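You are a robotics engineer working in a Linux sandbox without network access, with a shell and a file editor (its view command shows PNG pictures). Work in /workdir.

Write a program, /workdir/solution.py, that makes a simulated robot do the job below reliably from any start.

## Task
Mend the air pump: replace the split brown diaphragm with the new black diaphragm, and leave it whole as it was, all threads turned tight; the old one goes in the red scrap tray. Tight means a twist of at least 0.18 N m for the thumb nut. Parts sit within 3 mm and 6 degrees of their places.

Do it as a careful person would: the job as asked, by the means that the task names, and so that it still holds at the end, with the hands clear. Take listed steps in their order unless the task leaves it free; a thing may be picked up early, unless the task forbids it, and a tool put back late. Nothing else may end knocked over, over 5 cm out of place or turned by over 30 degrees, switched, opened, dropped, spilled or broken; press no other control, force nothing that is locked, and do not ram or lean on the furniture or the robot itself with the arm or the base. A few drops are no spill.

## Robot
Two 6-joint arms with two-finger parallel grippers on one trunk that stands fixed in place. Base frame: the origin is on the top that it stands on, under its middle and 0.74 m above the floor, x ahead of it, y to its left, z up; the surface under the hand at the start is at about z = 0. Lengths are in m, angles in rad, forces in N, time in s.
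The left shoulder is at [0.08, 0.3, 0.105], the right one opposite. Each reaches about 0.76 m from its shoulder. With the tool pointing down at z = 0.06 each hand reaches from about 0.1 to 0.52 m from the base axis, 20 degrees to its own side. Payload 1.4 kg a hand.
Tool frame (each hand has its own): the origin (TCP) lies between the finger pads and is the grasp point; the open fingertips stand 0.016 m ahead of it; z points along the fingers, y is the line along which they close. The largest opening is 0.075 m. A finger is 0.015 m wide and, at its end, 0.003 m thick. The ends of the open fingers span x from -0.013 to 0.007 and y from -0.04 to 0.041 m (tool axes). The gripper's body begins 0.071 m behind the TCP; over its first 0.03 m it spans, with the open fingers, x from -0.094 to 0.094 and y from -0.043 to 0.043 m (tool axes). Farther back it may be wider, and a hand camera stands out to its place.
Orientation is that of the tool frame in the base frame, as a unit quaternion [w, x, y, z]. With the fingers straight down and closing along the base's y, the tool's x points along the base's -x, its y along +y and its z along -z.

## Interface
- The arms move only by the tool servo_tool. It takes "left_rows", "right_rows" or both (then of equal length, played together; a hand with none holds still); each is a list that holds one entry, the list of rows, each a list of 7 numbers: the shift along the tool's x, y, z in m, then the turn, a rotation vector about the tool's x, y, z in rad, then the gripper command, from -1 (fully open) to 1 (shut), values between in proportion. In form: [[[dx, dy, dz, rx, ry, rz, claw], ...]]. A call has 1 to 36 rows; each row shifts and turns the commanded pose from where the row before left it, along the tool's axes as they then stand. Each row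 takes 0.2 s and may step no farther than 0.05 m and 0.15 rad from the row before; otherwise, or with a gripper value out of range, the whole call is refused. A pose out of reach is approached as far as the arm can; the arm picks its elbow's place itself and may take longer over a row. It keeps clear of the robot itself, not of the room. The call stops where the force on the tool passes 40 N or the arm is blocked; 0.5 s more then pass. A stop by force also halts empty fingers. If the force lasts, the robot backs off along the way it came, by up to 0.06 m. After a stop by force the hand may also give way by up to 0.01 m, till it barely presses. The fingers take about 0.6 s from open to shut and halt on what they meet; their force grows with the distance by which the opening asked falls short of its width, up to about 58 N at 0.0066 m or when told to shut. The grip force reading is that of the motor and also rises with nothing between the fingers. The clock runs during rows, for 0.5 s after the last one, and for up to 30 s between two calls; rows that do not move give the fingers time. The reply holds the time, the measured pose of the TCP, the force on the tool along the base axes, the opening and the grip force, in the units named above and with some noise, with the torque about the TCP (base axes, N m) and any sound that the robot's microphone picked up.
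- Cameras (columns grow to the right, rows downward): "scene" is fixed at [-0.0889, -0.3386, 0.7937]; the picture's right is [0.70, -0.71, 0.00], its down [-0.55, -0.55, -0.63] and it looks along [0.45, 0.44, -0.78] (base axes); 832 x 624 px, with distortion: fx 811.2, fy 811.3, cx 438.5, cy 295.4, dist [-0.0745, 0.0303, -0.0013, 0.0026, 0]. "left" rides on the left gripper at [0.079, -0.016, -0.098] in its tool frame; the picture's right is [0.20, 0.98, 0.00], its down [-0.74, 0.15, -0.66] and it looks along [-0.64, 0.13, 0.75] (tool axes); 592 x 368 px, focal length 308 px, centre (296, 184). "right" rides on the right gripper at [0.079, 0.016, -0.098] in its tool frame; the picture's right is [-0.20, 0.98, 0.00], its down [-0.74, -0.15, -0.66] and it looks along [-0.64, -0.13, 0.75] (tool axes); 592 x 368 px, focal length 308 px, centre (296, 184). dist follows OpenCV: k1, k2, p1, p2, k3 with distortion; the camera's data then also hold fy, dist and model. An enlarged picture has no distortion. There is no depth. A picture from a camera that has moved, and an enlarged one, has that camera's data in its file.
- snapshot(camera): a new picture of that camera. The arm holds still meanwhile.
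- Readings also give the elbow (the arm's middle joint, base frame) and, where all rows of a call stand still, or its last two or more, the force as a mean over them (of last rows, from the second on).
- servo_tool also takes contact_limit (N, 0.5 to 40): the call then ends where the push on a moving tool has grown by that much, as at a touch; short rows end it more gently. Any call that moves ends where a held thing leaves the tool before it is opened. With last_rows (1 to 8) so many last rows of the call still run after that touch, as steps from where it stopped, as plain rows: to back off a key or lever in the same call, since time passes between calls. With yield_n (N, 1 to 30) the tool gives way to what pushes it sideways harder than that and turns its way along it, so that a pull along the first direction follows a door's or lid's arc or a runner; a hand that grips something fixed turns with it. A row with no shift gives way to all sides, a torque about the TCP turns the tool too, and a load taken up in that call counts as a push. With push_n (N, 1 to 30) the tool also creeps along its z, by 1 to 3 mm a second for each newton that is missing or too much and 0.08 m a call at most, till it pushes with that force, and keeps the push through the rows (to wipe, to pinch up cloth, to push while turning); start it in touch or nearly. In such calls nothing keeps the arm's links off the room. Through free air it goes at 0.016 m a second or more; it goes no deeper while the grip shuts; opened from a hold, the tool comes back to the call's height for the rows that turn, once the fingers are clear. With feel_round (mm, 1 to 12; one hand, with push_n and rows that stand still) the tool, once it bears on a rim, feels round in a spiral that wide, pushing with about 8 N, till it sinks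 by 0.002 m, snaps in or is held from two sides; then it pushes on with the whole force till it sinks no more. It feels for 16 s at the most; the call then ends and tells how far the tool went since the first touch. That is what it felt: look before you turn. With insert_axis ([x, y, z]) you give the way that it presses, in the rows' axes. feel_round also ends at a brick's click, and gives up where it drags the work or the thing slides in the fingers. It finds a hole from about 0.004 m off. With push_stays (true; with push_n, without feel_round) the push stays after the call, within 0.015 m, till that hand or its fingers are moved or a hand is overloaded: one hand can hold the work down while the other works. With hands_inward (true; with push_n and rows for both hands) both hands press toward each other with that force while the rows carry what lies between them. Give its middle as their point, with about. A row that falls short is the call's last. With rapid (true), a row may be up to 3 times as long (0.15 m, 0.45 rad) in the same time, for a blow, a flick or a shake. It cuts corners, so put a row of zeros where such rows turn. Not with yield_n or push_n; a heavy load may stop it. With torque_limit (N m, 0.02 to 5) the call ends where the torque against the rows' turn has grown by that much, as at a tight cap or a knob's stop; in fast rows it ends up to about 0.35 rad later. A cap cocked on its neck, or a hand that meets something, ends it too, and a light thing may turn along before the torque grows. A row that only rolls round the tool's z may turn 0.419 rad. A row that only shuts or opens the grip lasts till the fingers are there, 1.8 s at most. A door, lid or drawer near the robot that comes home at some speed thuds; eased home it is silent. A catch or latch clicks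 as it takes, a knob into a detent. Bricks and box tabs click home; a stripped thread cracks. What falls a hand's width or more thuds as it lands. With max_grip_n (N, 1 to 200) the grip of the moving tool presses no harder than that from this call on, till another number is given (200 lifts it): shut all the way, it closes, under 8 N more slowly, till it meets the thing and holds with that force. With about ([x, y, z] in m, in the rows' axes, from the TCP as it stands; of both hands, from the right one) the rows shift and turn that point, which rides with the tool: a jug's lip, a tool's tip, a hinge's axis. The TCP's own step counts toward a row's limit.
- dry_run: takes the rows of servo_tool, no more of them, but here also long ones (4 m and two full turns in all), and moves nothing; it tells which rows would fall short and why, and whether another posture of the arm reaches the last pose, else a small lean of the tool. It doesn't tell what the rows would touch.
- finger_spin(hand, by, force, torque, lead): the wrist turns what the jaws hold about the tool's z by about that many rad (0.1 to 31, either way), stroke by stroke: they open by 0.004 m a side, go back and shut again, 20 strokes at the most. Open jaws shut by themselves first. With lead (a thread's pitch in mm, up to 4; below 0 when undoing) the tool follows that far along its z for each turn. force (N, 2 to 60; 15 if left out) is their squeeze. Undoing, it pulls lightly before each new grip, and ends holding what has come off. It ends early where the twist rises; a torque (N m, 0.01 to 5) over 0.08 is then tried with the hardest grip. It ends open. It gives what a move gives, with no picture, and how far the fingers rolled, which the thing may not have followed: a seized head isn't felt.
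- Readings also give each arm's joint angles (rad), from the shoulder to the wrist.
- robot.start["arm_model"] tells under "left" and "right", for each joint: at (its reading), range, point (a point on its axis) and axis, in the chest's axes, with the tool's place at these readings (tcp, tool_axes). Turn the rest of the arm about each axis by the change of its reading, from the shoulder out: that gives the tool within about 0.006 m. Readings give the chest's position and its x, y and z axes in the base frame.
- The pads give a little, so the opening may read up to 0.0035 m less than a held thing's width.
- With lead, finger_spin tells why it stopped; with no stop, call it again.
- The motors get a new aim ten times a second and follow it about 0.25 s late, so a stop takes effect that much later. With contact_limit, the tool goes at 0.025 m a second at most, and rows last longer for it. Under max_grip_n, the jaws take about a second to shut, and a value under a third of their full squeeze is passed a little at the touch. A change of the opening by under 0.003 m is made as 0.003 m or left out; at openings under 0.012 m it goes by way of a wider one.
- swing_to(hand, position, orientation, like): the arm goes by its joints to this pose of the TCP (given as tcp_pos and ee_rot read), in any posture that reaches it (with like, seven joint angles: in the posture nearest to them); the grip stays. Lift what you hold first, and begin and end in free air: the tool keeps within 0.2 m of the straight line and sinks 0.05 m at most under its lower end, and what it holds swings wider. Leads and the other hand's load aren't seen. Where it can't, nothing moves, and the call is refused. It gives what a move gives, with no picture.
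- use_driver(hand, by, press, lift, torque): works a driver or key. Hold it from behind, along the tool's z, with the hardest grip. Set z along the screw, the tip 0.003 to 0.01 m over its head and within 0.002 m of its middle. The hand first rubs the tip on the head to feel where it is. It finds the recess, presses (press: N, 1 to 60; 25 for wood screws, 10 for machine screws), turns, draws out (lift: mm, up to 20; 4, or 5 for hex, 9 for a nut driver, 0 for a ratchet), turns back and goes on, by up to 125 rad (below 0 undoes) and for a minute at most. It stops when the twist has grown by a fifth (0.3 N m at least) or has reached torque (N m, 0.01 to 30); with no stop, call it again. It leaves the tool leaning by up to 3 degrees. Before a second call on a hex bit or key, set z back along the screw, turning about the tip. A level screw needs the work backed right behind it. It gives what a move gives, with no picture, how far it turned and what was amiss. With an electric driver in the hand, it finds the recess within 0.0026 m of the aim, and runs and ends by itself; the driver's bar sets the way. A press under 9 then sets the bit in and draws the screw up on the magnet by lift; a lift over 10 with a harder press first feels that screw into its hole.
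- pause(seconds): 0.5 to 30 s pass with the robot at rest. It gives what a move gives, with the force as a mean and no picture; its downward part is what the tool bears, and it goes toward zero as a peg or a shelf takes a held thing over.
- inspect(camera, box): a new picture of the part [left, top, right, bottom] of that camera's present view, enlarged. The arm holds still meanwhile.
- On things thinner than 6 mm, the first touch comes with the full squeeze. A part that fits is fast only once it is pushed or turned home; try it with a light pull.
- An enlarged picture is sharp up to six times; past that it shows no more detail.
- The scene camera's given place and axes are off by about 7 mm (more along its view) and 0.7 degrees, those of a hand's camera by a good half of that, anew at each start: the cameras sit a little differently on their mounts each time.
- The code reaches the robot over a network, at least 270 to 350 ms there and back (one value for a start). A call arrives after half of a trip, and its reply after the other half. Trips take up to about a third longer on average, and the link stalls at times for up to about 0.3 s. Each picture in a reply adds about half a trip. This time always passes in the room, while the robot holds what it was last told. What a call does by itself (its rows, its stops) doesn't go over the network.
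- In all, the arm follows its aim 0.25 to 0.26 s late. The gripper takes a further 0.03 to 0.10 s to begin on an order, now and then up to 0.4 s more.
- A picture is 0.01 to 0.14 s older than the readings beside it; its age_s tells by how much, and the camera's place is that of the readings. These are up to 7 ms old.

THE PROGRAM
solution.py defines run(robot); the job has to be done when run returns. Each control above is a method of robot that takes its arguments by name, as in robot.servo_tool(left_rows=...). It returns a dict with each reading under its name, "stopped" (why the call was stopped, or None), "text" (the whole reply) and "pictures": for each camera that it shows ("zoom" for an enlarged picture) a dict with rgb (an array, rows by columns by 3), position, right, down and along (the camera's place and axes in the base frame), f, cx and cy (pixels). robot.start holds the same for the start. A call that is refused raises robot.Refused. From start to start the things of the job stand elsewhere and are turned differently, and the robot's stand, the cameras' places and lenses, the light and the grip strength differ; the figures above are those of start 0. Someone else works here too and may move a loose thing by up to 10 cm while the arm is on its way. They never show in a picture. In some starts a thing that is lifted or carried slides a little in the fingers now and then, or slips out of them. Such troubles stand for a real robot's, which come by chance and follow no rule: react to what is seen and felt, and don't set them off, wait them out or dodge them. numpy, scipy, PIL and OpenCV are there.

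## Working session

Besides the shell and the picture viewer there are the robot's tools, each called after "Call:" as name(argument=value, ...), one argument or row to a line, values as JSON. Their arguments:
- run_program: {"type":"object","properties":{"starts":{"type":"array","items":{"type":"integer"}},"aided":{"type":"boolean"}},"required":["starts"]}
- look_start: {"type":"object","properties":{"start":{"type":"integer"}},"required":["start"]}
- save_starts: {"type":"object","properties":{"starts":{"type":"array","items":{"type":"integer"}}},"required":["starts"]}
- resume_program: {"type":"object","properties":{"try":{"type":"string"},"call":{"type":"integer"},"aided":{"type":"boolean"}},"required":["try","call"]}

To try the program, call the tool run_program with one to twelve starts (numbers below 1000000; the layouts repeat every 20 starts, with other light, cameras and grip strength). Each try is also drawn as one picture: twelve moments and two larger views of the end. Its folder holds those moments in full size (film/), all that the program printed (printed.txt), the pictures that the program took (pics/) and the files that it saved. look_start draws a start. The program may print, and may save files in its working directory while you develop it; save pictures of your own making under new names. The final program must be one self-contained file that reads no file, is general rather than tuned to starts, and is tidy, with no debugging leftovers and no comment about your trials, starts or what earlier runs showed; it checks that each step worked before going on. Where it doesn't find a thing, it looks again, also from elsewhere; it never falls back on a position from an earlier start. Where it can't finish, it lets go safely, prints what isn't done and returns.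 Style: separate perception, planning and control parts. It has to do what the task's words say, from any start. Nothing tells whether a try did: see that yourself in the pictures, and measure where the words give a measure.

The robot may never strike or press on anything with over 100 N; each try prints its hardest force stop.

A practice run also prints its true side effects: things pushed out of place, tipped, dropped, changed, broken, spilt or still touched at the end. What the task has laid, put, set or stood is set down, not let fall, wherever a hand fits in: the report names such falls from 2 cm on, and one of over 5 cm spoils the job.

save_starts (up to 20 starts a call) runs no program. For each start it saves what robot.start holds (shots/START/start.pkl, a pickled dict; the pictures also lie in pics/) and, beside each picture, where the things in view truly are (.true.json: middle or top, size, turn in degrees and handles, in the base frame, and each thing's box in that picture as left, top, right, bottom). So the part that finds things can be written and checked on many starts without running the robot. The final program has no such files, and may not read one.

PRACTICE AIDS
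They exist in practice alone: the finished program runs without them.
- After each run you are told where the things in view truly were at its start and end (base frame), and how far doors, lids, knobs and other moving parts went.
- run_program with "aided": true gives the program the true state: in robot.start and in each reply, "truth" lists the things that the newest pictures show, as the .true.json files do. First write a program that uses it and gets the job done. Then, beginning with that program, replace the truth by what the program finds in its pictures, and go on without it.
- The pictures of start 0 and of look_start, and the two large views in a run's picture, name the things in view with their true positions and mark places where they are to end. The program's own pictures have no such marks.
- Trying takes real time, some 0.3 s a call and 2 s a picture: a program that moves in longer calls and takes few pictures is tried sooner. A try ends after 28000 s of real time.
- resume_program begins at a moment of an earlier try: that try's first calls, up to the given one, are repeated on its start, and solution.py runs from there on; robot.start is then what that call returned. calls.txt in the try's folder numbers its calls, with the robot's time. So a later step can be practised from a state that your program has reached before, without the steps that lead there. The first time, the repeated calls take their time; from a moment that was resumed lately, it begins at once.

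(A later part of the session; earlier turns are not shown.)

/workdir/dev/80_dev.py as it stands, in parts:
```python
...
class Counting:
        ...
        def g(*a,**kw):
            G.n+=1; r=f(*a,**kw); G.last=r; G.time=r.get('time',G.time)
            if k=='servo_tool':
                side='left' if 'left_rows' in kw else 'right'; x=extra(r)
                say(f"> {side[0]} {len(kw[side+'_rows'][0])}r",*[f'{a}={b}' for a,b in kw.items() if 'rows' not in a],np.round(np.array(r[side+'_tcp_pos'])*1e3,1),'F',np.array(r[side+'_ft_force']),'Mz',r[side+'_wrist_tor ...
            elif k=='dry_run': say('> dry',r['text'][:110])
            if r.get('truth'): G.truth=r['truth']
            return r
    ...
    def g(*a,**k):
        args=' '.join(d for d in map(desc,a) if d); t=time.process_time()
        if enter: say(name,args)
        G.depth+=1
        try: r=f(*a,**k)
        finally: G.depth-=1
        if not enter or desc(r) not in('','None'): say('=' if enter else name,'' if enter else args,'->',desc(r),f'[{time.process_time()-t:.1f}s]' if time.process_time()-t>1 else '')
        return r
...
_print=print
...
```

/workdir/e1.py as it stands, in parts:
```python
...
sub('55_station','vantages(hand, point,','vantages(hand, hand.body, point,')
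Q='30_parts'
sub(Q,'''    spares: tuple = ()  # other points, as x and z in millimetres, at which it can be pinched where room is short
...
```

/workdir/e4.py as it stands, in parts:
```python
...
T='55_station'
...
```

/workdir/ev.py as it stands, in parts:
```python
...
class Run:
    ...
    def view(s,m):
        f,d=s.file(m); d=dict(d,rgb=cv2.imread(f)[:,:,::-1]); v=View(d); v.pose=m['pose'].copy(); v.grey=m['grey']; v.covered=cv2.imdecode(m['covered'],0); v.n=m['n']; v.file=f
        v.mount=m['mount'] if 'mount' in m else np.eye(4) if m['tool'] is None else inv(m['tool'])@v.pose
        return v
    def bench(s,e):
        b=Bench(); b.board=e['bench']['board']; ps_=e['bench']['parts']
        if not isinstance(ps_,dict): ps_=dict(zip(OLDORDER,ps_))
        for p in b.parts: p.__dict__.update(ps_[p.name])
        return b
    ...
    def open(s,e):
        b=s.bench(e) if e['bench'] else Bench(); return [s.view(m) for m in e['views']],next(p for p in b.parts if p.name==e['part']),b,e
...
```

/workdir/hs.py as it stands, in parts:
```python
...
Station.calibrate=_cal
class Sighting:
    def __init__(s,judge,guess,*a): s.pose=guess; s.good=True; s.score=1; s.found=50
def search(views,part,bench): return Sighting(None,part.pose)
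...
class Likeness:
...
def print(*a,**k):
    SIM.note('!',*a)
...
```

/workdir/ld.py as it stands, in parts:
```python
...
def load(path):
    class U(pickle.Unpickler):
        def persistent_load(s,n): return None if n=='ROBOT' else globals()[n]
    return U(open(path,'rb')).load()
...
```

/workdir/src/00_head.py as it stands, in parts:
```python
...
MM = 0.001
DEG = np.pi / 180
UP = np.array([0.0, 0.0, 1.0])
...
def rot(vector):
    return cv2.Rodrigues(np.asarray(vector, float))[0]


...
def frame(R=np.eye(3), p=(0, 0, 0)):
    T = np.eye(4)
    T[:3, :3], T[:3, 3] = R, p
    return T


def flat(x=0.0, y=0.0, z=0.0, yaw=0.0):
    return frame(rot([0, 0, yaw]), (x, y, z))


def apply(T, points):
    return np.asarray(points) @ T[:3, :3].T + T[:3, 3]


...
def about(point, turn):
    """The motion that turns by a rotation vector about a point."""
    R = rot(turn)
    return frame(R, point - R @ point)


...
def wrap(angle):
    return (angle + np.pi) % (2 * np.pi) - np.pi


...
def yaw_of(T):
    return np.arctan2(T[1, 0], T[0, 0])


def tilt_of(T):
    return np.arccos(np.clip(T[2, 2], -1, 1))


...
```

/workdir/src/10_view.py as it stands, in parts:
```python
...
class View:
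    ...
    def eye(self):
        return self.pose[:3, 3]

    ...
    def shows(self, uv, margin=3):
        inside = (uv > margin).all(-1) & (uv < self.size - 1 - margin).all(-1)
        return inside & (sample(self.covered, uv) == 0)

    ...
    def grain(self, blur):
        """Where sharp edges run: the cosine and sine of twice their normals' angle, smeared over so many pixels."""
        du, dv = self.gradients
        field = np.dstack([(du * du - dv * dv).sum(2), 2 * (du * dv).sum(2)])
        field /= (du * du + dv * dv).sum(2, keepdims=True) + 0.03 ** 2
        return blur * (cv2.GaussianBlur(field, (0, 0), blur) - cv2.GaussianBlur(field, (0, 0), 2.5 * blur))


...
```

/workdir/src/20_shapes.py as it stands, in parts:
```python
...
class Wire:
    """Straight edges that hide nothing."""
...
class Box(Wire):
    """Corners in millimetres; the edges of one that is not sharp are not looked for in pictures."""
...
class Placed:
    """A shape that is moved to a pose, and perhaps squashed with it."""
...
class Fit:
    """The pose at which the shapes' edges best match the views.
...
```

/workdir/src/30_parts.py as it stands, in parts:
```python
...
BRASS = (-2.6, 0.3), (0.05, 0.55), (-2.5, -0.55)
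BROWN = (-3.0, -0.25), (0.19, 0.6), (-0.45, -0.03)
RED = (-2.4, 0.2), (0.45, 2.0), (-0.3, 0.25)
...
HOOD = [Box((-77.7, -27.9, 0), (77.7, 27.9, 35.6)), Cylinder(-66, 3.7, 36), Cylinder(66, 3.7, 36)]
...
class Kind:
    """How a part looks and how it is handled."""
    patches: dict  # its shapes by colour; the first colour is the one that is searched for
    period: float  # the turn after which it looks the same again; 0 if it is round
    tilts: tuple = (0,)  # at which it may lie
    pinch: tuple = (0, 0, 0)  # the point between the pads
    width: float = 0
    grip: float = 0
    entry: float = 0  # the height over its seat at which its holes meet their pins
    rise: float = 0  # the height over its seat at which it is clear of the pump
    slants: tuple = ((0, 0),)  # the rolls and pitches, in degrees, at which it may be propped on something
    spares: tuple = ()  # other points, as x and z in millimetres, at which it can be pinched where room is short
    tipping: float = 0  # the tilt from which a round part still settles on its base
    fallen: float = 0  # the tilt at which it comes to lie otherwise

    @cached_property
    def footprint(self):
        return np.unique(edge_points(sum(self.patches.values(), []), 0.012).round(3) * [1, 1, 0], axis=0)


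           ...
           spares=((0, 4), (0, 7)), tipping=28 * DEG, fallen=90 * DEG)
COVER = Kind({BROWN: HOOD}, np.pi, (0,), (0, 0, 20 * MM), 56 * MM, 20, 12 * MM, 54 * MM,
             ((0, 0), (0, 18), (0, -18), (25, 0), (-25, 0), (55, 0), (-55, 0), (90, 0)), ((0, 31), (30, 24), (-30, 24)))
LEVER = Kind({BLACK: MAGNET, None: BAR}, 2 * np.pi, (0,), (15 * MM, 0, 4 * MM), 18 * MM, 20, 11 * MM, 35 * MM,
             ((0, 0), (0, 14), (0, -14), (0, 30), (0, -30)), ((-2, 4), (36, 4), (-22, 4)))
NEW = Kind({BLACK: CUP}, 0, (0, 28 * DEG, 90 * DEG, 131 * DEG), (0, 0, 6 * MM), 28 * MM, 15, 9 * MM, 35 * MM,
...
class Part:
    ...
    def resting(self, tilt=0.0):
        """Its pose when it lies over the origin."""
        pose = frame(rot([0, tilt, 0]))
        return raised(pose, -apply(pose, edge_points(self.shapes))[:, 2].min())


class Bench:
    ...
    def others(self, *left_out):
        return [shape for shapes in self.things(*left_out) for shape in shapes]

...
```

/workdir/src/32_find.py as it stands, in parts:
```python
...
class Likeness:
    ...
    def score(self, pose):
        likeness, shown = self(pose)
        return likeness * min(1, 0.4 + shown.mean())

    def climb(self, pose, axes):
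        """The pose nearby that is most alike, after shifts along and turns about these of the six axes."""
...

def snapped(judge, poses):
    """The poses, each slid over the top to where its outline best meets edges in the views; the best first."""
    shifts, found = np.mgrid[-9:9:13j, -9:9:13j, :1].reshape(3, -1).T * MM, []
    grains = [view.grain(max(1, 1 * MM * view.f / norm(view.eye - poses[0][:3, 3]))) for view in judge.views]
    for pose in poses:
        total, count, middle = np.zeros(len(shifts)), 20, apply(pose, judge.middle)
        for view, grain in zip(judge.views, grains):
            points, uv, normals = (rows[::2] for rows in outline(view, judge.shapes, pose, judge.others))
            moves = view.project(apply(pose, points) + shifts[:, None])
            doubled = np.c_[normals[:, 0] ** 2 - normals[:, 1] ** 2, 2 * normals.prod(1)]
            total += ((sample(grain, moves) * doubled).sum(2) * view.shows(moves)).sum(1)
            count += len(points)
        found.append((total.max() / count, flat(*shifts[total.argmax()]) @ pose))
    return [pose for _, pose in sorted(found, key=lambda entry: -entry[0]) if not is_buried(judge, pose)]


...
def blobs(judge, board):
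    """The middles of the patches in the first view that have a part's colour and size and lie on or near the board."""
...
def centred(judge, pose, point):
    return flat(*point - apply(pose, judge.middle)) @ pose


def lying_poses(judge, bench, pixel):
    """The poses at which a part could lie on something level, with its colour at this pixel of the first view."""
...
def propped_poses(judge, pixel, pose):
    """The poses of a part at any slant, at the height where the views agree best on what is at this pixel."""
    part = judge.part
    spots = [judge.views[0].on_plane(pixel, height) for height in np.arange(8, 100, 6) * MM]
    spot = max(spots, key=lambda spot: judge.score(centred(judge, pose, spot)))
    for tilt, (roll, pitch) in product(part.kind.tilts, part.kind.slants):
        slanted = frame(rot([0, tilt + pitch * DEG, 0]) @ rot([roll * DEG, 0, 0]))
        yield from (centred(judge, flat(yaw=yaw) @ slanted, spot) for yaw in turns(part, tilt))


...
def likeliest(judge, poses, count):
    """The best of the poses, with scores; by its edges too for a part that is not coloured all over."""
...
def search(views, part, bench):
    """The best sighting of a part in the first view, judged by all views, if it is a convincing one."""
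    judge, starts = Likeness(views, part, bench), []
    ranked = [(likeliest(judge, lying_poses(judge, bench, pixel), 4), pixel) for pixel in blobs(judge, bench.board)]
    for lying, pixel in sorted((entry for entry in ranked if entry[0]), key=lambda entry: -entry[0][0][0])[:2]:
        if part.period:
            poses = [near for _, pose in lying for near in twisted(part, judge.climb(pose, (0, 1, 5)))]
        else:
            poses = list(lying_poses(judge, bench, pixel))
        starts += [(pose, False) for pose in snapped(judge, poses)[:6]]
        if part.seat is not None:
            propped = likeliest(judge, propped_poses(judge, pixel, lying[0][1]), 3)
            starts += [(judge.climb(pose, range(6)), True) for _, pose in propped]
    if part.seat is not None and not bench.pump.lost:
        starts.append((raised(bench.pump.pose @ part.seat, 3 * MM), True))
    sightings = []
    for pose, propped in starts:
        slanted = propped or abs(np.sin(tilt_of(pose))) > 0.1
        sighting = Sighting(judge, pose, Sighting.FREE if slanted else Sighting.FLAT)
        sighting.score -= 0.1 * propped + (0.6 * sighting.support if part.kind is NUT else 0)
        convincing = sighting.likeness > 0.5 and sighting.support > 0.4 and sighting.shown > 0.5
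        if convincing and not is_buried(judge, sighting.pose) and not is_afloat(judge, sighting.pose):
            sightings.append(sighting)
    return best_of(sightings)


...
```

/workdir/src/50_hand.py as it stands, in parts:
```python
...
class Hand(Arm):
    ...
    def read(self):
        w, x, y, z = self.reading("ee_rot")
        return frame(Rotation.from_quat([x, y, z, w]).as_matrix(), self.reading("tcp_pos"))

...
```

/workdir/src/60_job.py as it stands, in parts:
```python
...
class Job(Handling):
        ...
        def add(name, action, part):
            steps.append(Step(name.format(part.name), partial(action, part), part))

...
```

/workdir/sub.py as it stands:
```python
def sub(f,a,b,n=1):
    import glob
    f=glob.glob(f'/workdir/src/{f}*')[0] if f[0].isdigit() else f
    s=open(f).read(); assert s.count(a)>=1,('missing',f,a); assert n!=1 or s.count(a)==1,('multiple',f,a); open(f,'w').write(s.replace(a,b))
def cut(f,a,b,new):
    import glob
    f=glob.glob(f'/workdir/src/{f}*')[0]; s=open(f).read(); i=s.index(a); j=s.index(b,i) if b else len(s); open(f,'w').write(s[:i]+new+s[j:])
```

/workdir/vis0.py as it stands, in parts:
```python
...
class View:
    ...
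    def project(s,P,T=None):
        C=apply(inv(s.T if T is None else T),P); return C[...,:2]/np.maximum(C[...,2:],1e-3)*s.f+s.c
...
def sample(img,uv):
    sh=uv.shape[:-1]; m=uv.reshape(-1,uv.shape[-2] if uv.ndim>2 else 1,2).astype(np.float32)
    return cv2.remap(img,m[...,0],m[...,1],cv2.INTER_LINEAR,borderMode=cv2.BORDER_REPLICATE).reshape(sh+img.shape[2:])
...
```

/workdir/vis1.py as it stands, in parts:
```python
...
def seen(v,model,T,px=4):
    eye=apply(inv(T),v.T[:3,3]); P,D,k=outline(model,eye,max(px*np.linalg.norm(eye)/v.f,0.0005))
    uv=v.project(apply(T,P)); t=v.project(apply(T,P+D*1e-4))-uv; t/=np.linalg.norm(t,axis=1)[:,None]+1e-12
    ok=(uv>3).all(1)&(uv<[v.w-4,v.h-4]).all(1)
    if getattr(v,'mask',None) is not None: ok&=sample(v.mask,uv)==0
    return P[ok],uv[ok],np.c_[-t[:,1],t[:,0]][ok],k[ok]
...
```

View /workdir/v/a.png

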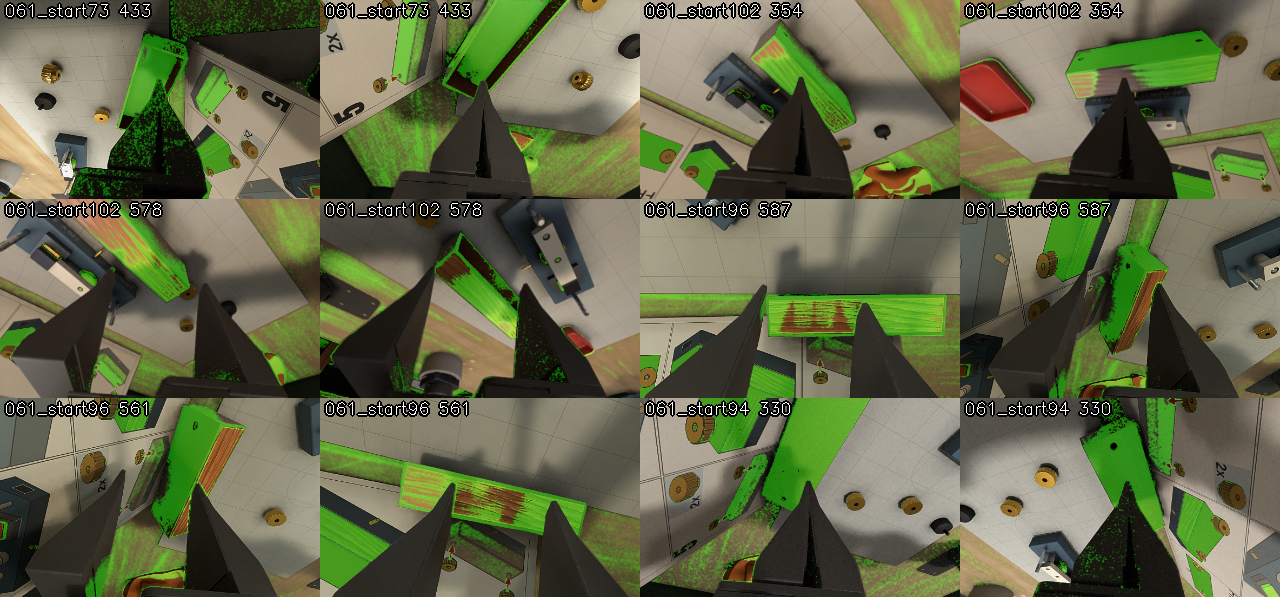

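```bash
cd /workdir && cat > cv_b.py <<'E'
# benchmark: cover search on dropped covers (run 061). python3 cv_b.py [k of n]
exec(open('ev.py').read())
SIGN={'061_start102':1,'061_start96':1,'061_start94':1}
def cases():
    for run in ('061_start73','061_start102','061_start96','061_start94','061_start92','061_start107','061_start100'):
        R=Run(run); seen=set()
        for e in R.events:
            if e['kind']=='search' and e['part']=='cover' and e['n'] not in seen:
                seen.add(e['n']); t=[t for t in e['truth'] or [] if 'cover' in t['name']]
                if not t: continue
                views,part,b,_=R.open(e); t=t[0]; c=np.array(t['centre'])
                vis=[v.shows(v.project(c[None]),0)[0] or ((v.project(c)>0)&(v.project(c)<v.size)).all() for v in views]
                if len(views)==2 and all(vis): yield run,e['n'],views,part,b,t
def truepose(t,sign): return flat(*t['centre'],t['yaw']*DEG)@frame(rot([sign*t['tilt']*DEG,0,0]))@flat(z=-.018)
E
cat > t144.py <<'E'
exec(open('cv_b.py').read())
acc={}
for run,n,views,part,b,t in cases():
    best=max((1,-1),key=lambda s:Fit(views,HOOD,truepose(t,s),[3*MM]*3+[.05]*3).support); f=Fit(views,HOOD,truepose(t,best),[3*MM]*3+[.05]*3); T=f.pose
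    print(run[9:],n,best,round(f.support,2),end=' | ')
    for v in views:
        e=apply(inv(T),v.eye); g=np.mgrid[-1:1:30j,-1:1:10j].reshape(2,-1).T*.85
        for name,pts,ok in (('plate',np.c_[g*[.077,.027],np.full(len(g),.036)],e[2]>.07),('open',np.c_[g*[.077,.027],np.zeros(len(g))],e[2]<-.03),('wood',np.c_[g[:,0]*.077,np.full(len(g),.028*np.sign(e[1])),.018+g[:,1]*.017],abs(e[1])>.06)):
            uv=v.project(apply(T,pts)); uv=uv[v.shows(uv)]
            if ok and len(uv): acc.setdefault((name,run[9:]),[]).append(sample(v.tones,uv)-v.grey)
        pts=apply(b.board,np.c_[g[:,0]*.3,-.19+g[:,1]*.03,np.zeros(len(g))]); uv=v.project(pts); uv=uv[v.shows(uv)]
        if len(uv): acc.setdefault(('table',run[9:]),[]).append(sample(v.tones,uv)-v.grey)
print()
for k in sorted(acc):
    if k[1] in('73','102','96','94'): print(k,np.percentile(np.vstack(acc[k]),[5,50,95],axis=0).T.round(2).tolist())
E
python3 t144.py
```

```text
73 419 1 0.26 | 73 425 -1 0.3 | 73 433 1 0.27 | 102 354 -1 0.26 | 102 381 1 0.31 | 102 392 1 0.32 | 102 413 -1 0.24 | 102 424 -1 0.29 | 102 443 1 0.33 | 102 459 1 0.3 | 102 471 1 0.41 | 102 479 1 0.38 | 102 508 -1 0.25 | 102 525 1 0.28 | 102 541 -1 0.31 | 102 565 1 0.23 | 102 578 1 0.25 | 102 586 1 0.31 | 102 607 -1 0.28 | 102 617 1 0.31 | 102 645 1 0.23 | 102 652 1 0.26 | 102 659 1 0.29 | 102 668 1 0.38 | 102 678 1 0.3 | 102 686 1 0.27 | 102 725 1 0.27 | 102 731 1 0.28 | 96 310 1 0.53 | 96 519 1 0.67 | 96 561 -1 0.34 | 96 587 -1 0.47 | 96 599 -1 0.52 | 96 625 -1 0.32 | 96 651 -1 0.63 | 96 657 -1 0.71 | 96 703 -1 0.38 | 96 729 -1 0.39 | 96 755 -1 0.44 | 96 761 -1 0.31 | 96 767 -1 0.66 | 96 773 -1 0.29 | 96 779 -1 0.85 | 96 805 -1 0.45 | 96 831 -1 0.41 | 96 837 -1 0.33 | 96 843 -1 0.43 | 96 868 -1 0.61 | 96 894 -1 0.53 | 94 330 1 0.34 | 94 562 1 0.42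 | 94 571 1 0.43 | 94 579 1 0.38 | 94 587 -1 0.33 | 94 595 1 0.35 | 94 603 -1 0.44 | 94 612 1 0.32 | 94 621 -1 0.33 | 94 629 -1 0.42 | 92 483 1 0.15 | 107 335 1 0.45 | 100 571 1 0.2 | 
('open', '102') [[-1.73, -0.91, -0.06], [-0.05, 0.39, 0.46], [-0.44, -0.31, 0.06]]
('open', '73') [[-2.8, -1.98, -0.74], [0.16, 0.44, 0.78], [-0.65, -0.3, -0.07]]
('plate', '102') [[-1.78, -0.8, 0.05], [-0.06, 0.26, 0.46], [-0.44, -0.12, 0.07]]
('plate', '94') [[-1.94, -1.56, -0.86], [0.28, 0.44, 0.5], [-0.38, -0.29, -0.15]]
('plate', '96') [[-2.05, -1.48, -0.84], [0.06, 0.26, 0.46], [-0.35, -0.19, -0.06]]
('table', '102') [[-1.09, -0.31, -0.09], [0.13, 0.16, 0.2], [-0.31, -0.26, -0.21]]
('table', '73') [[-0.32, 0.02, 0.15], [0.09, 0.13, 0.15], [-0.24, -0.22, -0.17]]
('table', '94') [[-1.42, -0.95, -0.12], [0.13, 0.16, 0.19], [-0.31, -0.26, -0.2]]
('table', '96') [[-0.93, -0.24, -0.08], [0.1, 0.14, 0.18], [-0.27, -0.22, -0.16]]
('wood', '102') [[-2.17, -0.91, -0.01], [-0.1, 0.33, 0.54], [-0.52, -0.23, 0.09]]
('wood', '73') [[-2.26, -1.4, -0.52], [0.03, 0.26, 0.4], [-0.4, -0.18, 0.01]]
('wood', '94') [[-2.8, -1.25, -0.76], [0.05, 0.38, 0.49], [-0.44, -0.27, -0.03]]
('wood', '96') [[-1.05, -0.63, -0.12], [0.21, 0.39, 0.48], [-0.59, -0.35, -0.13]]
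```

```bash
cd /workdir && python3 - <<'E'
from sub import *
sub('cv_b.py',"views,part,b,_=R.open(e); t=t[0]; c=np.array(t['centre'])","""views,part,b,_=R.open(e); t=dict(t[0]); tb=next(x for q in R.events for x in q['truth'] or [] if 'project board' in x['name'])
                M=flat(*b.board[:2,3])@flat(*-np.array(tb['centre'][:2])); tp=next(x for x in e['truth'] if 'project board' in x['name'])
                dy=wrap(2*(yaw_of(b.board)-tp['yaw']*DEG))/2; c=apply(flat(*b.board[:2,3],0,dy)@flat(*-np.array(tp['centre'][:2])),t['centre']); t['centre']=c; t['yaw']+=dy/DEG""")
E
python3 t144.py
```

```text
73 419 -1 0.89 | 73 425 -1 0.86 | 73 433 -1 0.9 | 102 354 1 0.88 | 102 381 1 0.87 | 102 392 1 0.9 | 102 413 -1 0.82 | 102 424 -1 0.75 | 102 443 -1 0.74 | 102 459 -1 0.84 | 102 471 -1 0.79 | 102 479 -1 0.87 | 102 508 -1 0.89 | 102 525 -1 0.83 | 102 541 -1 0.76 | 102 565 1 0.77 | 102 578 -1 0.81 | 102 586 1 0.88 | 102 607 -1 0.89 | 102 617 1 0.81 | 102 645 -1 0.75 | 102 652 1 0.92 | 102 659 1 0.8 | 102 668 1 0.91 | 102 678 1 0.9 | 102 686 -1 0.85 | 102 725 1 0.87 | 102 731 1 0.87 | 96 310 1 0.57 | 96 519 1 0.89 | 96 561 -1 0.87 | 96 587 -1 0.85 | 96 599 -1 0.91 | 96 625 -1 0.9 | 96 651 -1 0.89 | 96 657 -1 0.88 | 96 703 -1 0.89 | 96 729 -1 0.88 | 96 755 -1 0.79 | 96 761 -1 0.88 | 96 767 -1 0.87 | 96 773 -1 0.85 | 96 779 -1 0.88 | 96 805 -1 0.92 | 96 831 -1 0.82 | 96 837 -1 0.87 | 96 843 -1 0.82 | 96 868 -1 0.92 | 96 894 -1 0.92 | 94 330 -1 0.87 | 94 562 -1 0.85 | 94 571 -1 0.74 | 94 579 -1 0.8 | 94 587 -1 0.74 | 94 595 -1 0.82 | 94 603 -1 0.79 | 94 612 -1 0.76 | 94 621 -1 0.81 | 94 629 -1 0.83 | 92 483 1 0.89 | 107 335 1 0.84 | 100 571 1 0.82 | 
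('open', '102') [[-2.42, -1.64, -0.7], [0.13, 0.38, 0.63], [-0.54, -0.25, -0.07]]
('open', '73') [[-2.81, -2.08, -0.83], [0.21, 0.49, 0.79], [-0.67, -0.31, -0.02]]
('plate', '102') [[-2.38, -1.13, -0.74], [0.13, 0.23, 0.65], [-0.53, -0.13, -0.06]]
('plate', '94') [[-1.93, -1.59, -0.92], [0.34, 0.45, 0.51], [-0.38, -0.29, -0.18]]
('plate', '96') [[-2.02, -1.44, -0.82], [0.07, 0.25, 0.46], [-0.35, -0.18, -0.06]]
('table', '102') [[-1.09, -0.31, -0.09], [0.13, 0.16, 0.2], [-0.31, -0.26, -0.21]]
('table', '73') [[-0.32, 0.02, 0.15], [0.09, 0.13, 0.15], [-0.24, -0.22, -0.17]]
('table', '94') [[-1.42, -0.95, -0.12], [0.13, 0.16, 0.19], [-0.31, -0.26, -0.2]]
('table', '96') [[-0.93, -0.24, -0.08], [0.1, 0.14, 0.18], [-0.27, -0.22, -0.16]]
('wood', '102') [[-1.37, -0.85, -0.04], [0.16, 0.39, 0.45], [-0.5, -0.36, -0.0]]
('wood', '73') [[-1.46, -1.07, -0.64], [0.17, 0.31, 0.39], [-0.47, -0.25, -0.12]]
('wood', '94') [[-1.42, -0.94, -0.49], [0.31, 0.41, 0.48], [-0.53, -0.37, -0.22]]
('wood', '96') [[-1.0, -0.61, -0.1], [0.21, 0.39, 0.48], [-0.59, -0.35, -0.13]]
```

```bash
cd /workdir && cat > t145.py <<'E'
import pickle,glob,numpy as np
for d in sorted(glob.glob('runs/061_*')+glob.glob('runs/056_start6[27]')):
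    ev=[]
    with open(d+'/events.pkl','rb') as f:
        while True:
            try: ev.append(pickle.load(f))
            except EOFError: break
    out=[]
    for e in ev:
        if e['kind']=='search' and e['part'] in('lever',):
            t=[t for t in e['truth'] or [] if 'magnet' in t['name']]
            if t: out.append((e['n'],t[0]['tilt'],round(t[0]['centre'][2]*1e3)))
    last=[t['tilt'] for e in ev for t in e['truth'] or [] if 'magnet' in t['name']][-1:]
    if out: print(d,sorted(set(out)),last)
E
python3 t145.py
cat > t146.py <<'E'
exec(open('cv_b.py').read())
import itertools
C=list(cases()); C=[c for k,c in enumerate(C) if c[0][9:] not in('102','96') or k%2==0]
def err(T,t):
    c=apply(T,[0,0,.018]); tl=tilt_of(T)/DEG; tl=min(tl,180-tl); tt=min(t['tilt'],180-t['tilt'])
    return norm(c-t['centre'])*1e3,abs(tl-tt),abs(wrap(2*(yaw_of(T)-t['yaw']*DEG))/2/DEG)
if __name__=='__main__' and sys.argv[0].endswith('t146.py'):
  for col in (BROWN,((-3.0,-0.1),(0.19,0.8),(-0.65,-0.03))):
    COVER.patches={col:HOOD}; COVER.tilts=(0,90*DEG); E=[]
    for run,n,views,part,b,t in C:
        judge=Likeness(views,part,b); best=None
        ranked=[(likeliest(judge,lying_poses(judge,b,p),4),p) for p in blobs(judge,b.board)]
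        for lying,pixel in sorted((e for e in ranked if e[0]),key=lambda e:-e[0][0][0])[:2]:
            for _,pose in lying[:2]:
                pose=judge.climb(judge.climb(pose,range(6)),range(6)); s=judge.score(pose)
                if best is None or s>best[0]: best=s,pose
        E.append((int(run[9:]),round(best[0],2),*np.round(err(best[1],t)).astype(int).tolist()) if best else (int(run[9:]),))
    print(E)
E
python3 - <<'E'
from sub import *
sub('30_parts',"""        pose = frame(rot([0, tilt, 0]))
""","""        pose = frame(rot([tilt, 0, 0] if self.period else [0, tilt, 0]))
""")
sub('30_parts','"""Its pose when it lies over the origin."""','"""Its pose when it lies over the origin; a long part tilts about its length."""')
E
head -3 off.py | cut -c1-200; python3 t146.py
```

```text
runs/056_start62 [(463, 0, 14)] [4]
runs/056_start67 [(340, 33, 28), (347, 33, 28), (355, 33, 28)] [4]
runs/061_start92 [(316, 0, 14)] [4]
runs/061_start94 [(356, 4, 52)] [0]
runs/061_start96 [(354, 0, 14)] [5]
runs/061_start97 [(348, 5, 52)] [4]
import glob,pickle,json,sys,time
exec(''.join(open(f).read() for f in sorted(glob.glob('/workdir/src/*.py')))+open('/workdir/dev/80_dev.py').read())
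def loadlog(run): return pickle.load(open(glob.glob(f'/workdir/runs/{run}*/log.pkl')[0],'rb'))
[(73, np.float64(0.53), 21, 27, 3), (73, np.float64(0.53), 33, 27, 3), (73, np.float64(0.62), 8, 33, 4), (102, np.float64(0.51), 38, 29, 3), (102, np.float64(0.54), 3, 3, 0), (102, np.float64(0.66), 8, 63, 8), (102, np.float64(0.56), 6, 0, 0), (102, np.float64(0.67), 9, 0, 8), (102, np.float64(0.51), 4, 4, 0), (102, np.float64(0.52), 3, 7, 1), (102, np.float64(0.51), 68, 5, 1), (102, np.float64(0.58), 8, 73, 10), (102, np.float64(0.57), 12, 10, 1), (102, np.float64(0.71), 34, 4, 8), (102, np.float64(0.76), 13, 59, 2), (96, np.float64(0.71), 50, 75, 5), (96, np.float64(0.59), 12, 27, 6), (96, np.float64(0.54), 5, 11, 9), (96, np.float64(0.56), 7, 15, 2), (96, np.float64(0.58), 12, 4, 5), (96, np.float64(0.48), 6, 30, 13), (96, np.float64(0.64), 18, 19, 3), (96, np.float64(0.58), 15, 19, 3), (96, np.float64(0.54), 7, 7, 1), (96, np.float64(0.62), 7, 15, 3), (96, np.float64(0.67), 6, 11, 3), (94, np.float64(0.64), 12, 9, 8), (94, np.float64(0.82), 4, 53, 0), (94, np.float64(0.69), 8, 2, 4), (94, np.float64(0.72), 8, 10, 1), (94, np.float64(0.73), 3, 13, 3), (94, np.float64(0.68), 21, 52, 1), (94, np.float64(0.8), 8, 1, 4), (94, np.float64(0.8), 3, 34, 4), (94, np.float64(0.67), 10, 10, 1), (94, np.float64(0.78), 6, 7, 3), (92,), (107, np.float64(0.94), 2, 23, 2), (100, np.float64(0.88), 2, 8, 2)]
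[(73, np.float64(0.6), 3, 25, 4), (73, np.float64(0.48), 35, 60, 24), (73, np.float64(0.69), 42, 37, 19), (102, np.float64(0.55), 49, 8, 10), (102, np.float64(0.76), 3, 0, 0), (102, np.float64(0.73), 2, 1, 0), (102, np.float64(0.81), 3, 5, 0), (102, np.float64(0.73), 6, 4, 9), (102, np.float64(0.75), 4, 6, 0), (102, np.float64(0.74), 13, 0, 8), (102, np.float64(0.68), 7, 5, 0), (102, np.float64(0.82), 5, 0, 0), (102, np.float64(0.82), 10, 9, 0), (102, np.float64(0.76), 13, 4, 9), (102, np.float64(0.78), 12, 65, 11), (96, np.float64(0.71), 50, 75, 5), (96, np.float64(0.65), 5, 33, 6), (96, np.float64(0.66), 6, 11, 9), (96, np.float64(0.73), 0, 7, 2), (96, np.float64(0.74), 6, 7, 6), (96, np.float64(0.66), 6, 5, 2), (96, np.float64(0.8), 5, 11, 1), (96, np.float64(0.69), 8, 19, 3), (96, np.float64(0.64), 24, 0, 11), (96, np.float64(0.74), 16, 15, 1), (96, np.float64(0.79), 6, 7, 2), (94, np.float64(0.63), 13, 9, 8), (94, np.float64(0.84), 10, 39, 3), (94, np.float64(0.7), 8, 1, 2), (94, np.float64(0.78), 3, 11, 3), (94, np.float64(0.73), 3, 14, 3), (94, np.float64(0.78), 3, 13, 2), (94, np.float64(0.83), 9, 6, 2), (94, np.float64(0.82), 4, 31, 4), (94, np.float64(0.71), 8, 10, 1), (94, np.float64(0.81), 4, 45, 2), (92,), (107, np.float64(0.94), 2, 23, 2), (100, np.float64(0.88), 2, 8, 2)]
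```

```bash
cd /workdir && python3 - <<'E'
from sub import *
sub('30_parts',"BROWN = (-3.0, -0.25), (0.19, 0.6), (-0.45, -0.03)","BROWN = (-3.0, -0.1), (0.19, 0.8), (-0.65, -0.03)")
sub('30_parts',"""COVER = Kind({BROWN: HOOD}, np.pi, (0,), (0, 0, 20 * MM), 56 * MM, 20, 12 * MM, 54 * MM,
             ((0, 0), (0, 18), (0, -18), (25, 0), (-25, 0), (55, 0), (-55, 0), (90, 0)), ((0, 31), (30, 24), (-30, 24)))""",
"""COVER = Kind({BROWN: HOOD}, np.pi, (0, 90 * DEG), (0, 0, 20 * MM), 56 * MM, 20, 12 * MM, 54 * MM, (0, 18, -18),
             ((0, 31), (30, 24), (-30, 24)))""")
sub('30_parts',"((0, 0), (0, 14), (0, -14), (0, 30), (0, -30)), ((-2, 4), (36, 4), (-22, 4)))","(0, 14, -14, 30, -30), ((-2, 4), (36, 4), (-22, 4)))")
sub('30_parts',"slants: tuple = ((0, 0),)  # the rolls and pitches, in degrees, at which it may be propped on something","slants: tuple = (0,)  # the pitches, in degrees, at which it may be propped on something")
sub('32_find',"""    for tilt, (roll, pitch) in product(part.kind.tilts, part.kind.slants):
        slanted = frame(rot([0, tilt + pitch * DEG, 0]) @ rot([roll * DEG, 0, 0]))
""","""    for tilt, pitch in product(part.kind.tilts, part.kind.slants):
        slanted = frame(rot([0, pitch * DEG, 0])) @ part.resting(tilt)
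""")
sub('32_find','''def snapped(judge, poses):
    """The poses, each slid over the top to where its outline best meets edges in the views; the best first."""
    shifts, found = np.mgrid[-9:9:13j, -9:9:13j, :1].reshape(3, -1).T * MM, []
    grains = [view.grain(max(1, 1 * MM * view.f / norm(view.eye - poses[0][:3, 3]))) for view in judge.views]
''','''def snapped(judge, poses, plane=np.eye(3)[:2], scale=1 * MM):
    """The poses, each slid in a plane to where its outline best meets edges in the views; the best first."""
    shifts, found = np.mgrid[-9:9:13j, -9:9:13j].reshape(2, -1).T @ plane * scale, []
    grains = [view.grain(max(1, scale * view.f / norm(view.eye - poses[0][:3, 3]))) for view in judge.views]
''')
sub('32_find','''class Sighting:
''','''def rolled(judge, pose):
    """The poses, turned about a long part's length, at which its outline best meets edges in the views."""
    middle, heading = apply(pose, judge.middle), flat(yaw=yaw_of(pose))
    poses = [centred(judge, flat(yaw=yaw * DEG) @ start @ frame(rot([roll * DEG, 0, 0])), middle)
             for start in (pose, heading) for yaw in range(-12, 13, 3) for roll in range(0, 180, 15)]
    across = snapped(judge, poses, heading[:3, 1:3].T, 2 * MM)[:6]
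    return across and snapped(judge, across, heading[:3, :2].T, 3 * MM)[:4]


class Sighting:
''')
sub('32_find',"""            starts += [(judge.climb(pose, range(6)), True) for _, pose in propped]
""","""            climbed = [judge.climb(pose, range(6)) for _, pose in propped]
            if part is bench.cover:
                climbed += rolled(judge, max(climbed + [judge.climb(lying[0][1], range(6))], key=judge.score))
            starts += [(pose, True) for pose in climbed]
""")
E
cat > t147.py <<'E'
exec(open('t146.py').read())
k0=int(sys.argv[1]); out=[]; t0=time.time()
for run,n,views,part,b,t in C[k0::2]:
    s=search(views,part,b) or search(views[::-1],part,b)
    e=s and np.round(err(s.pose,t)).astype(int).tolist()
    out.append(f"{run[9:]}/{n} "+(f"L{s.likeness:.2f} S{s.support:.2f} {e if e[0]>4 or e[1]>5 else 'ok'}" if s else 'NONE'))
_print(' | '.join(out),f'{(time.time()-t0)/len(out):.1f}s')
E
(python3 t147.py 0 & python3 t147.py 1; wait)
```

```text
73/419 L0.56 S0.80 ok | 73/433 L0.67 S0.79 ok | 102/413 L0.77 S0.81 ok | 102/471 L0.83 S0.76 ok | 102/541 L0.78 S0.76 ok | 102/607 L0.67 S0.84 ok | 102/659 L0.75 S0.82 ok | 102/725 L0.86 S0.87 ok | 96/561 L0.72 S0.88 ok | 96/651 L0.75 S0.77 ok | 96/755 L0.65 S0.62 [5, 7, 0] | 96/779 L0.73 S0.88 ok | 96/843 L0.65 S0.55 [12, 27, 1] | 94/330 L0.61 S0.86 ok | 94/571 L0.73 S0.77 ok | 94/587 L0.71 S0.80 ok | 94/603 L0.84 S0.79 ok | 94/621 L0.73 S0.62 ok | 92/483 L0.89 S0.91 ok | 100/571 L0.92 S0.78 ok 5.3s
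73/425 L0.58 S0.77 ok | 102/381 L0.50 S0.53 [34, 0, 0] | 102/443 L0.74 S0.72 ok | 102/508 L0.73 S0.88 ok | 102/578 L0.76 S0.79 ok | 102/645 L0.81 S0.75 ok | 102/678 L0.77 S0.91 ok | 96/310 L0.69 S0.52 ok | 96/599 L0.68 S0.90 ok | 96/703 L0.69 S0.64 ok | 96/767 L0.83 S0.90 ok | 96/831 L0.64 S0.65 [3, 6, 0] | 96/894 L0.80 S0.91 ok | 94/562 L0.82 S0.82 ok | 94/579 L0.77 S0.76 ok | 94/595 L0.76 S0.79 ok | 94/612 L0.85 S0.76 ok | 94/629 L0.79 S0.83 ok | 107/335 L0.97 S0.87 ok 6.6s
```

```bash
cd /workdir && cat > t148.py <<'E'
exec(open('t146.py').read())
C=list(cases())
FLIP=about(17.8*MM*UP,np.array([np.pi,0,0]))
def variants(w):
    rim=Wire([s for s in Box((-77.7+w,-27.9+w,0),(77.7-w,27.9-w,33)).segments if s[:,2].max()==0])
    solid=Box((-77.7,-27.9,0),(77.7,27.9,35.6),sharp=False)
    walls=[Box((-77.7,-27.9,35.6-w),(77.7,27.9,35.6),False)]+[Placed(b,flat(yaw=y)) for y in (0,np.pi) for b in (Box((77.7-w,-27.9,0),(77.7,27.9,35.6),False),Box((-77.7,27.9-w,0),(77.7,27.9,35.6),False))]
    cav=Wire(Box((-77.7+w,-27.9+w,0),(77.7-w,27.9-w,35.6-w)).segments)
    return {f'rim{w}':[solid,rim]+HOOD[1:],f'hol{w}':walls+[cav]+HOOD[1:]}
VS={'holes':[Box((-77.7,-27.9,0),(77.7,27.9,35.6),sharp=False),Wire([[(0,0,.0356),(0,1e-4,.0356)]])]+HOOD[1:],**variants(2),**variants(3),**variants(4)}
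rows=[]
for run,n,views,part,b,t in C:
    fits=[Fit(views,HOOD[:1],truepose(t,s),[3*MM]*3+[.05]*3) for s in (1,-1)]
    if t['tilt']==90: fits=[f for f in fits if f.pose[0,2]<0]
    T=max(fits,key=lambda f:f.support).pose; r=[]
    for k,sh in VS.items():
        ev=[]
        for P in (T,T@FLIP):
            try: f=Fit(views,sh,P,[0.2*MM]*3+[.002]*3,b.others(part),reaches=(1.5,1)); ev.append(f.found-.4*f.count)
            except ValueError: ev.append(0)
        r.append(ev[0]-ev[1])
    rows.append((int(run[9:]),*r))
rows=np.array(rows); _print(list(VS))
for s in np.unique(rows[:,0]):
    R=rows[rows[:,0]==s,1:]; _print(int(s),len(R),'min',R.min(0).round(0),'med',np.median(R,0).round(0),'wrong',(R<=0).sum(0))
E
python3 t148.py
```

```text
['holes', 'rim2', 'hol2', 'rim3', 'hol3', 'rim4', 'hol4']
73 3 min [ 10. 101.  69. 107.  94.  52.  34.] med [ 13. 104.  85. 109. 129.  82.  84.] wrong [0 0 0 0 0 0 0]
92 1 min [  3.  65. 111.  85. 131.  88. 132.] med [  3.  65. 111.  85. 131.  88. 132.] wrong [0 0 0 0 0 0 0]
94 10 min [-1.  9. 27. 57. 70. 50. 60.] med [  5.  46.  82.  68. 108.  71. 109.] wrong [1 0 0 0 0 0 0]
96 21 min [-12. -77. -76. -71. -69. -62. -60.] med [ 5. 11. 29. 36. 41. 43. 59.] wrong [5 7 7 6 5 4 4]
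100 1 min [  4. 103. 172. 105. 168. 102. 164.] med [  4. 103. 172. 105. 168. 102. 164.] wrong [0 0 0 0 0 0 0]
102 25 min [  -2. -113. -110.  -51.  -50.  -49.  -47.] med [  6. -36. -19.  24.  35.  25.  35.] wrong [ 2 17 17  9  8  7  6]
107 1 min [  3.  80. 134. 106. 149. 101. 144.] med [  3.  80. 134. 106. 149. 101. 144.] wrong [0 0 0 0 0 0 0]
```

```bash
cd /workdir && cat > t149.py <<'E'
exec(open('t148.py').read().split('rows=[]')[0])
rows=[]
for run,n,views,part,b,t in C:
    fits=[Fit(views,HOOD[:1],truepose(t,s),[3*MM]*3+[.05]*3) for s in (1,-1)]
    if t['tilt']==90: fits=[f for f in fits if f.pose[0,2]<0]
    T=max(fits,key=lambda f:f.support).pose
    for v in views:
        r=[]
        for sh in (VS['holes'],VS['hol3'],variants(3.5)['hol3.5'],variants(3.5)['rim3.5']):
            ev=[]
            for P in (T,T@FLIP):
                try: f=Fit([v],sh,P,[0.2*MM]*3+[.002]*3,b.others(part),reaches=(1,)); ev.append(f.found-.5*f.count)
                except ValueError: ev.append(0)
            r.append(ev[0]-ev[1])
        e=apply(inv(T),v.eye)-[0,0,.018]; rows.append((np.degrees(np.arctan2(np.sign(e[2])*max(abs(e[2])-.018,0),abs(e[1]))),int(run[9:]),*r))
rows=np.array(rows)
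for lo,hi in ((-90,-45),(-45,-25),(-25,-10),(-10,-.1),(-.1,.1),(.1,10),(10,25),(25,45),(45,91)):
    R=rows[(rows[:,0]>=lo)&(rows[:,0]<hi),2:]
    if len(R): _print(lo,hi,len(R),'min',R.min(0).round(0),'med',np.median(R,0).round(0),'wrong',(R<0).sum(0))
E
python3 t149.py
```

```text
-90 -45 6 min [ 6. 16. -9. 19.] med [ 8. 47. 18. 33.] wrong [0 0 1 0]
-45 -25 2 min [  1. -16. -26. -10.] med [ 3.  9. -1.  7.] wrong [0 1 1 1]
-25 -10 11 min [  3. -33. -60. -56.] med [ 7. 16. 13. 14.] wrong [0 2 5 5]
-10 -0.1 3 min [-12.  27.  28.  29.] med [-10.  30.  30.  31.] wrong [3 0 0 0]
-0.1 0.1 20 min [-12. -53. -52. -52.] med [0. 0. 0. 0.] wrong [2 2 2 2]
0.1 10 9 min [ -5. -43. -23. -25.] med [ -0. -11.  -7.  -8.] wrong [5 8 7 7]
10 25 32 min [ -3. -17. -15. -15.] med [ 2. 26. 43. 41.] wrong [7 3 3 4]
25 45 16 min [-3. 28. 32. 30.] med [ 3. 87. 85. 55.] wrong [5 0 0 0]
45 91 25 min [-6. 46. 45. 26.] med [-0. 79. 79. 45.] wrong [13  0  0  0]
```

```bash
cd /workdir && cat > t150.py <<'E'
exec(open('t148.py').read().split('rows=[]')[0])
rows=[]
for run,n,views,part,b,t in C:
    if t['tilt'] not in(56,90): continue
    fits=[Fit(views,HOOD[:1],truepose(t,s),[3*MM]*3+[.05]*3) for s in (1,-1)]
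    if t['tilt']==90: fits=[f for f in fits if f.pose[0,2]<0]
    T=max(fits,key=lambda f:f.support).pose; r=0
    for v in views:
        e=apply(inv(T),v.eye)-[0,0,.018]; w=max(0,(abs(e[2])-.018)/norm(e[1:])-.15); q=[]
        for sh in (VS['rim3'],VS['hol3']):
            ev=[]
            for P in (T,T@FLIP):
                try: f=Fit([v],sh,P,[0.2*MM]*3+[.002]*3,b.others(part),reaches=(1,)); ev.append(f.found-np.array([.3,.4,.5])*f.count)
                except ValueError: ev.append(np.zeros(3))
            q+=list(ev[0]-ev[1])
        r=r+w*np.array(q)
    rows.append(r)
rows=np.array(rows); _print(len(rows),'wrong',(rows<0).sum(0),'zero',(rows==0).sum(0),'min',rows.min(0).round(1))
E
python3 t150.py
```

```text
44 wrong [4 4 4 4 5 5] zero [4 4 4 4 4 4] min [-5.4 -6.1 -6.9 -5.7 -6.5 -7.3]
```

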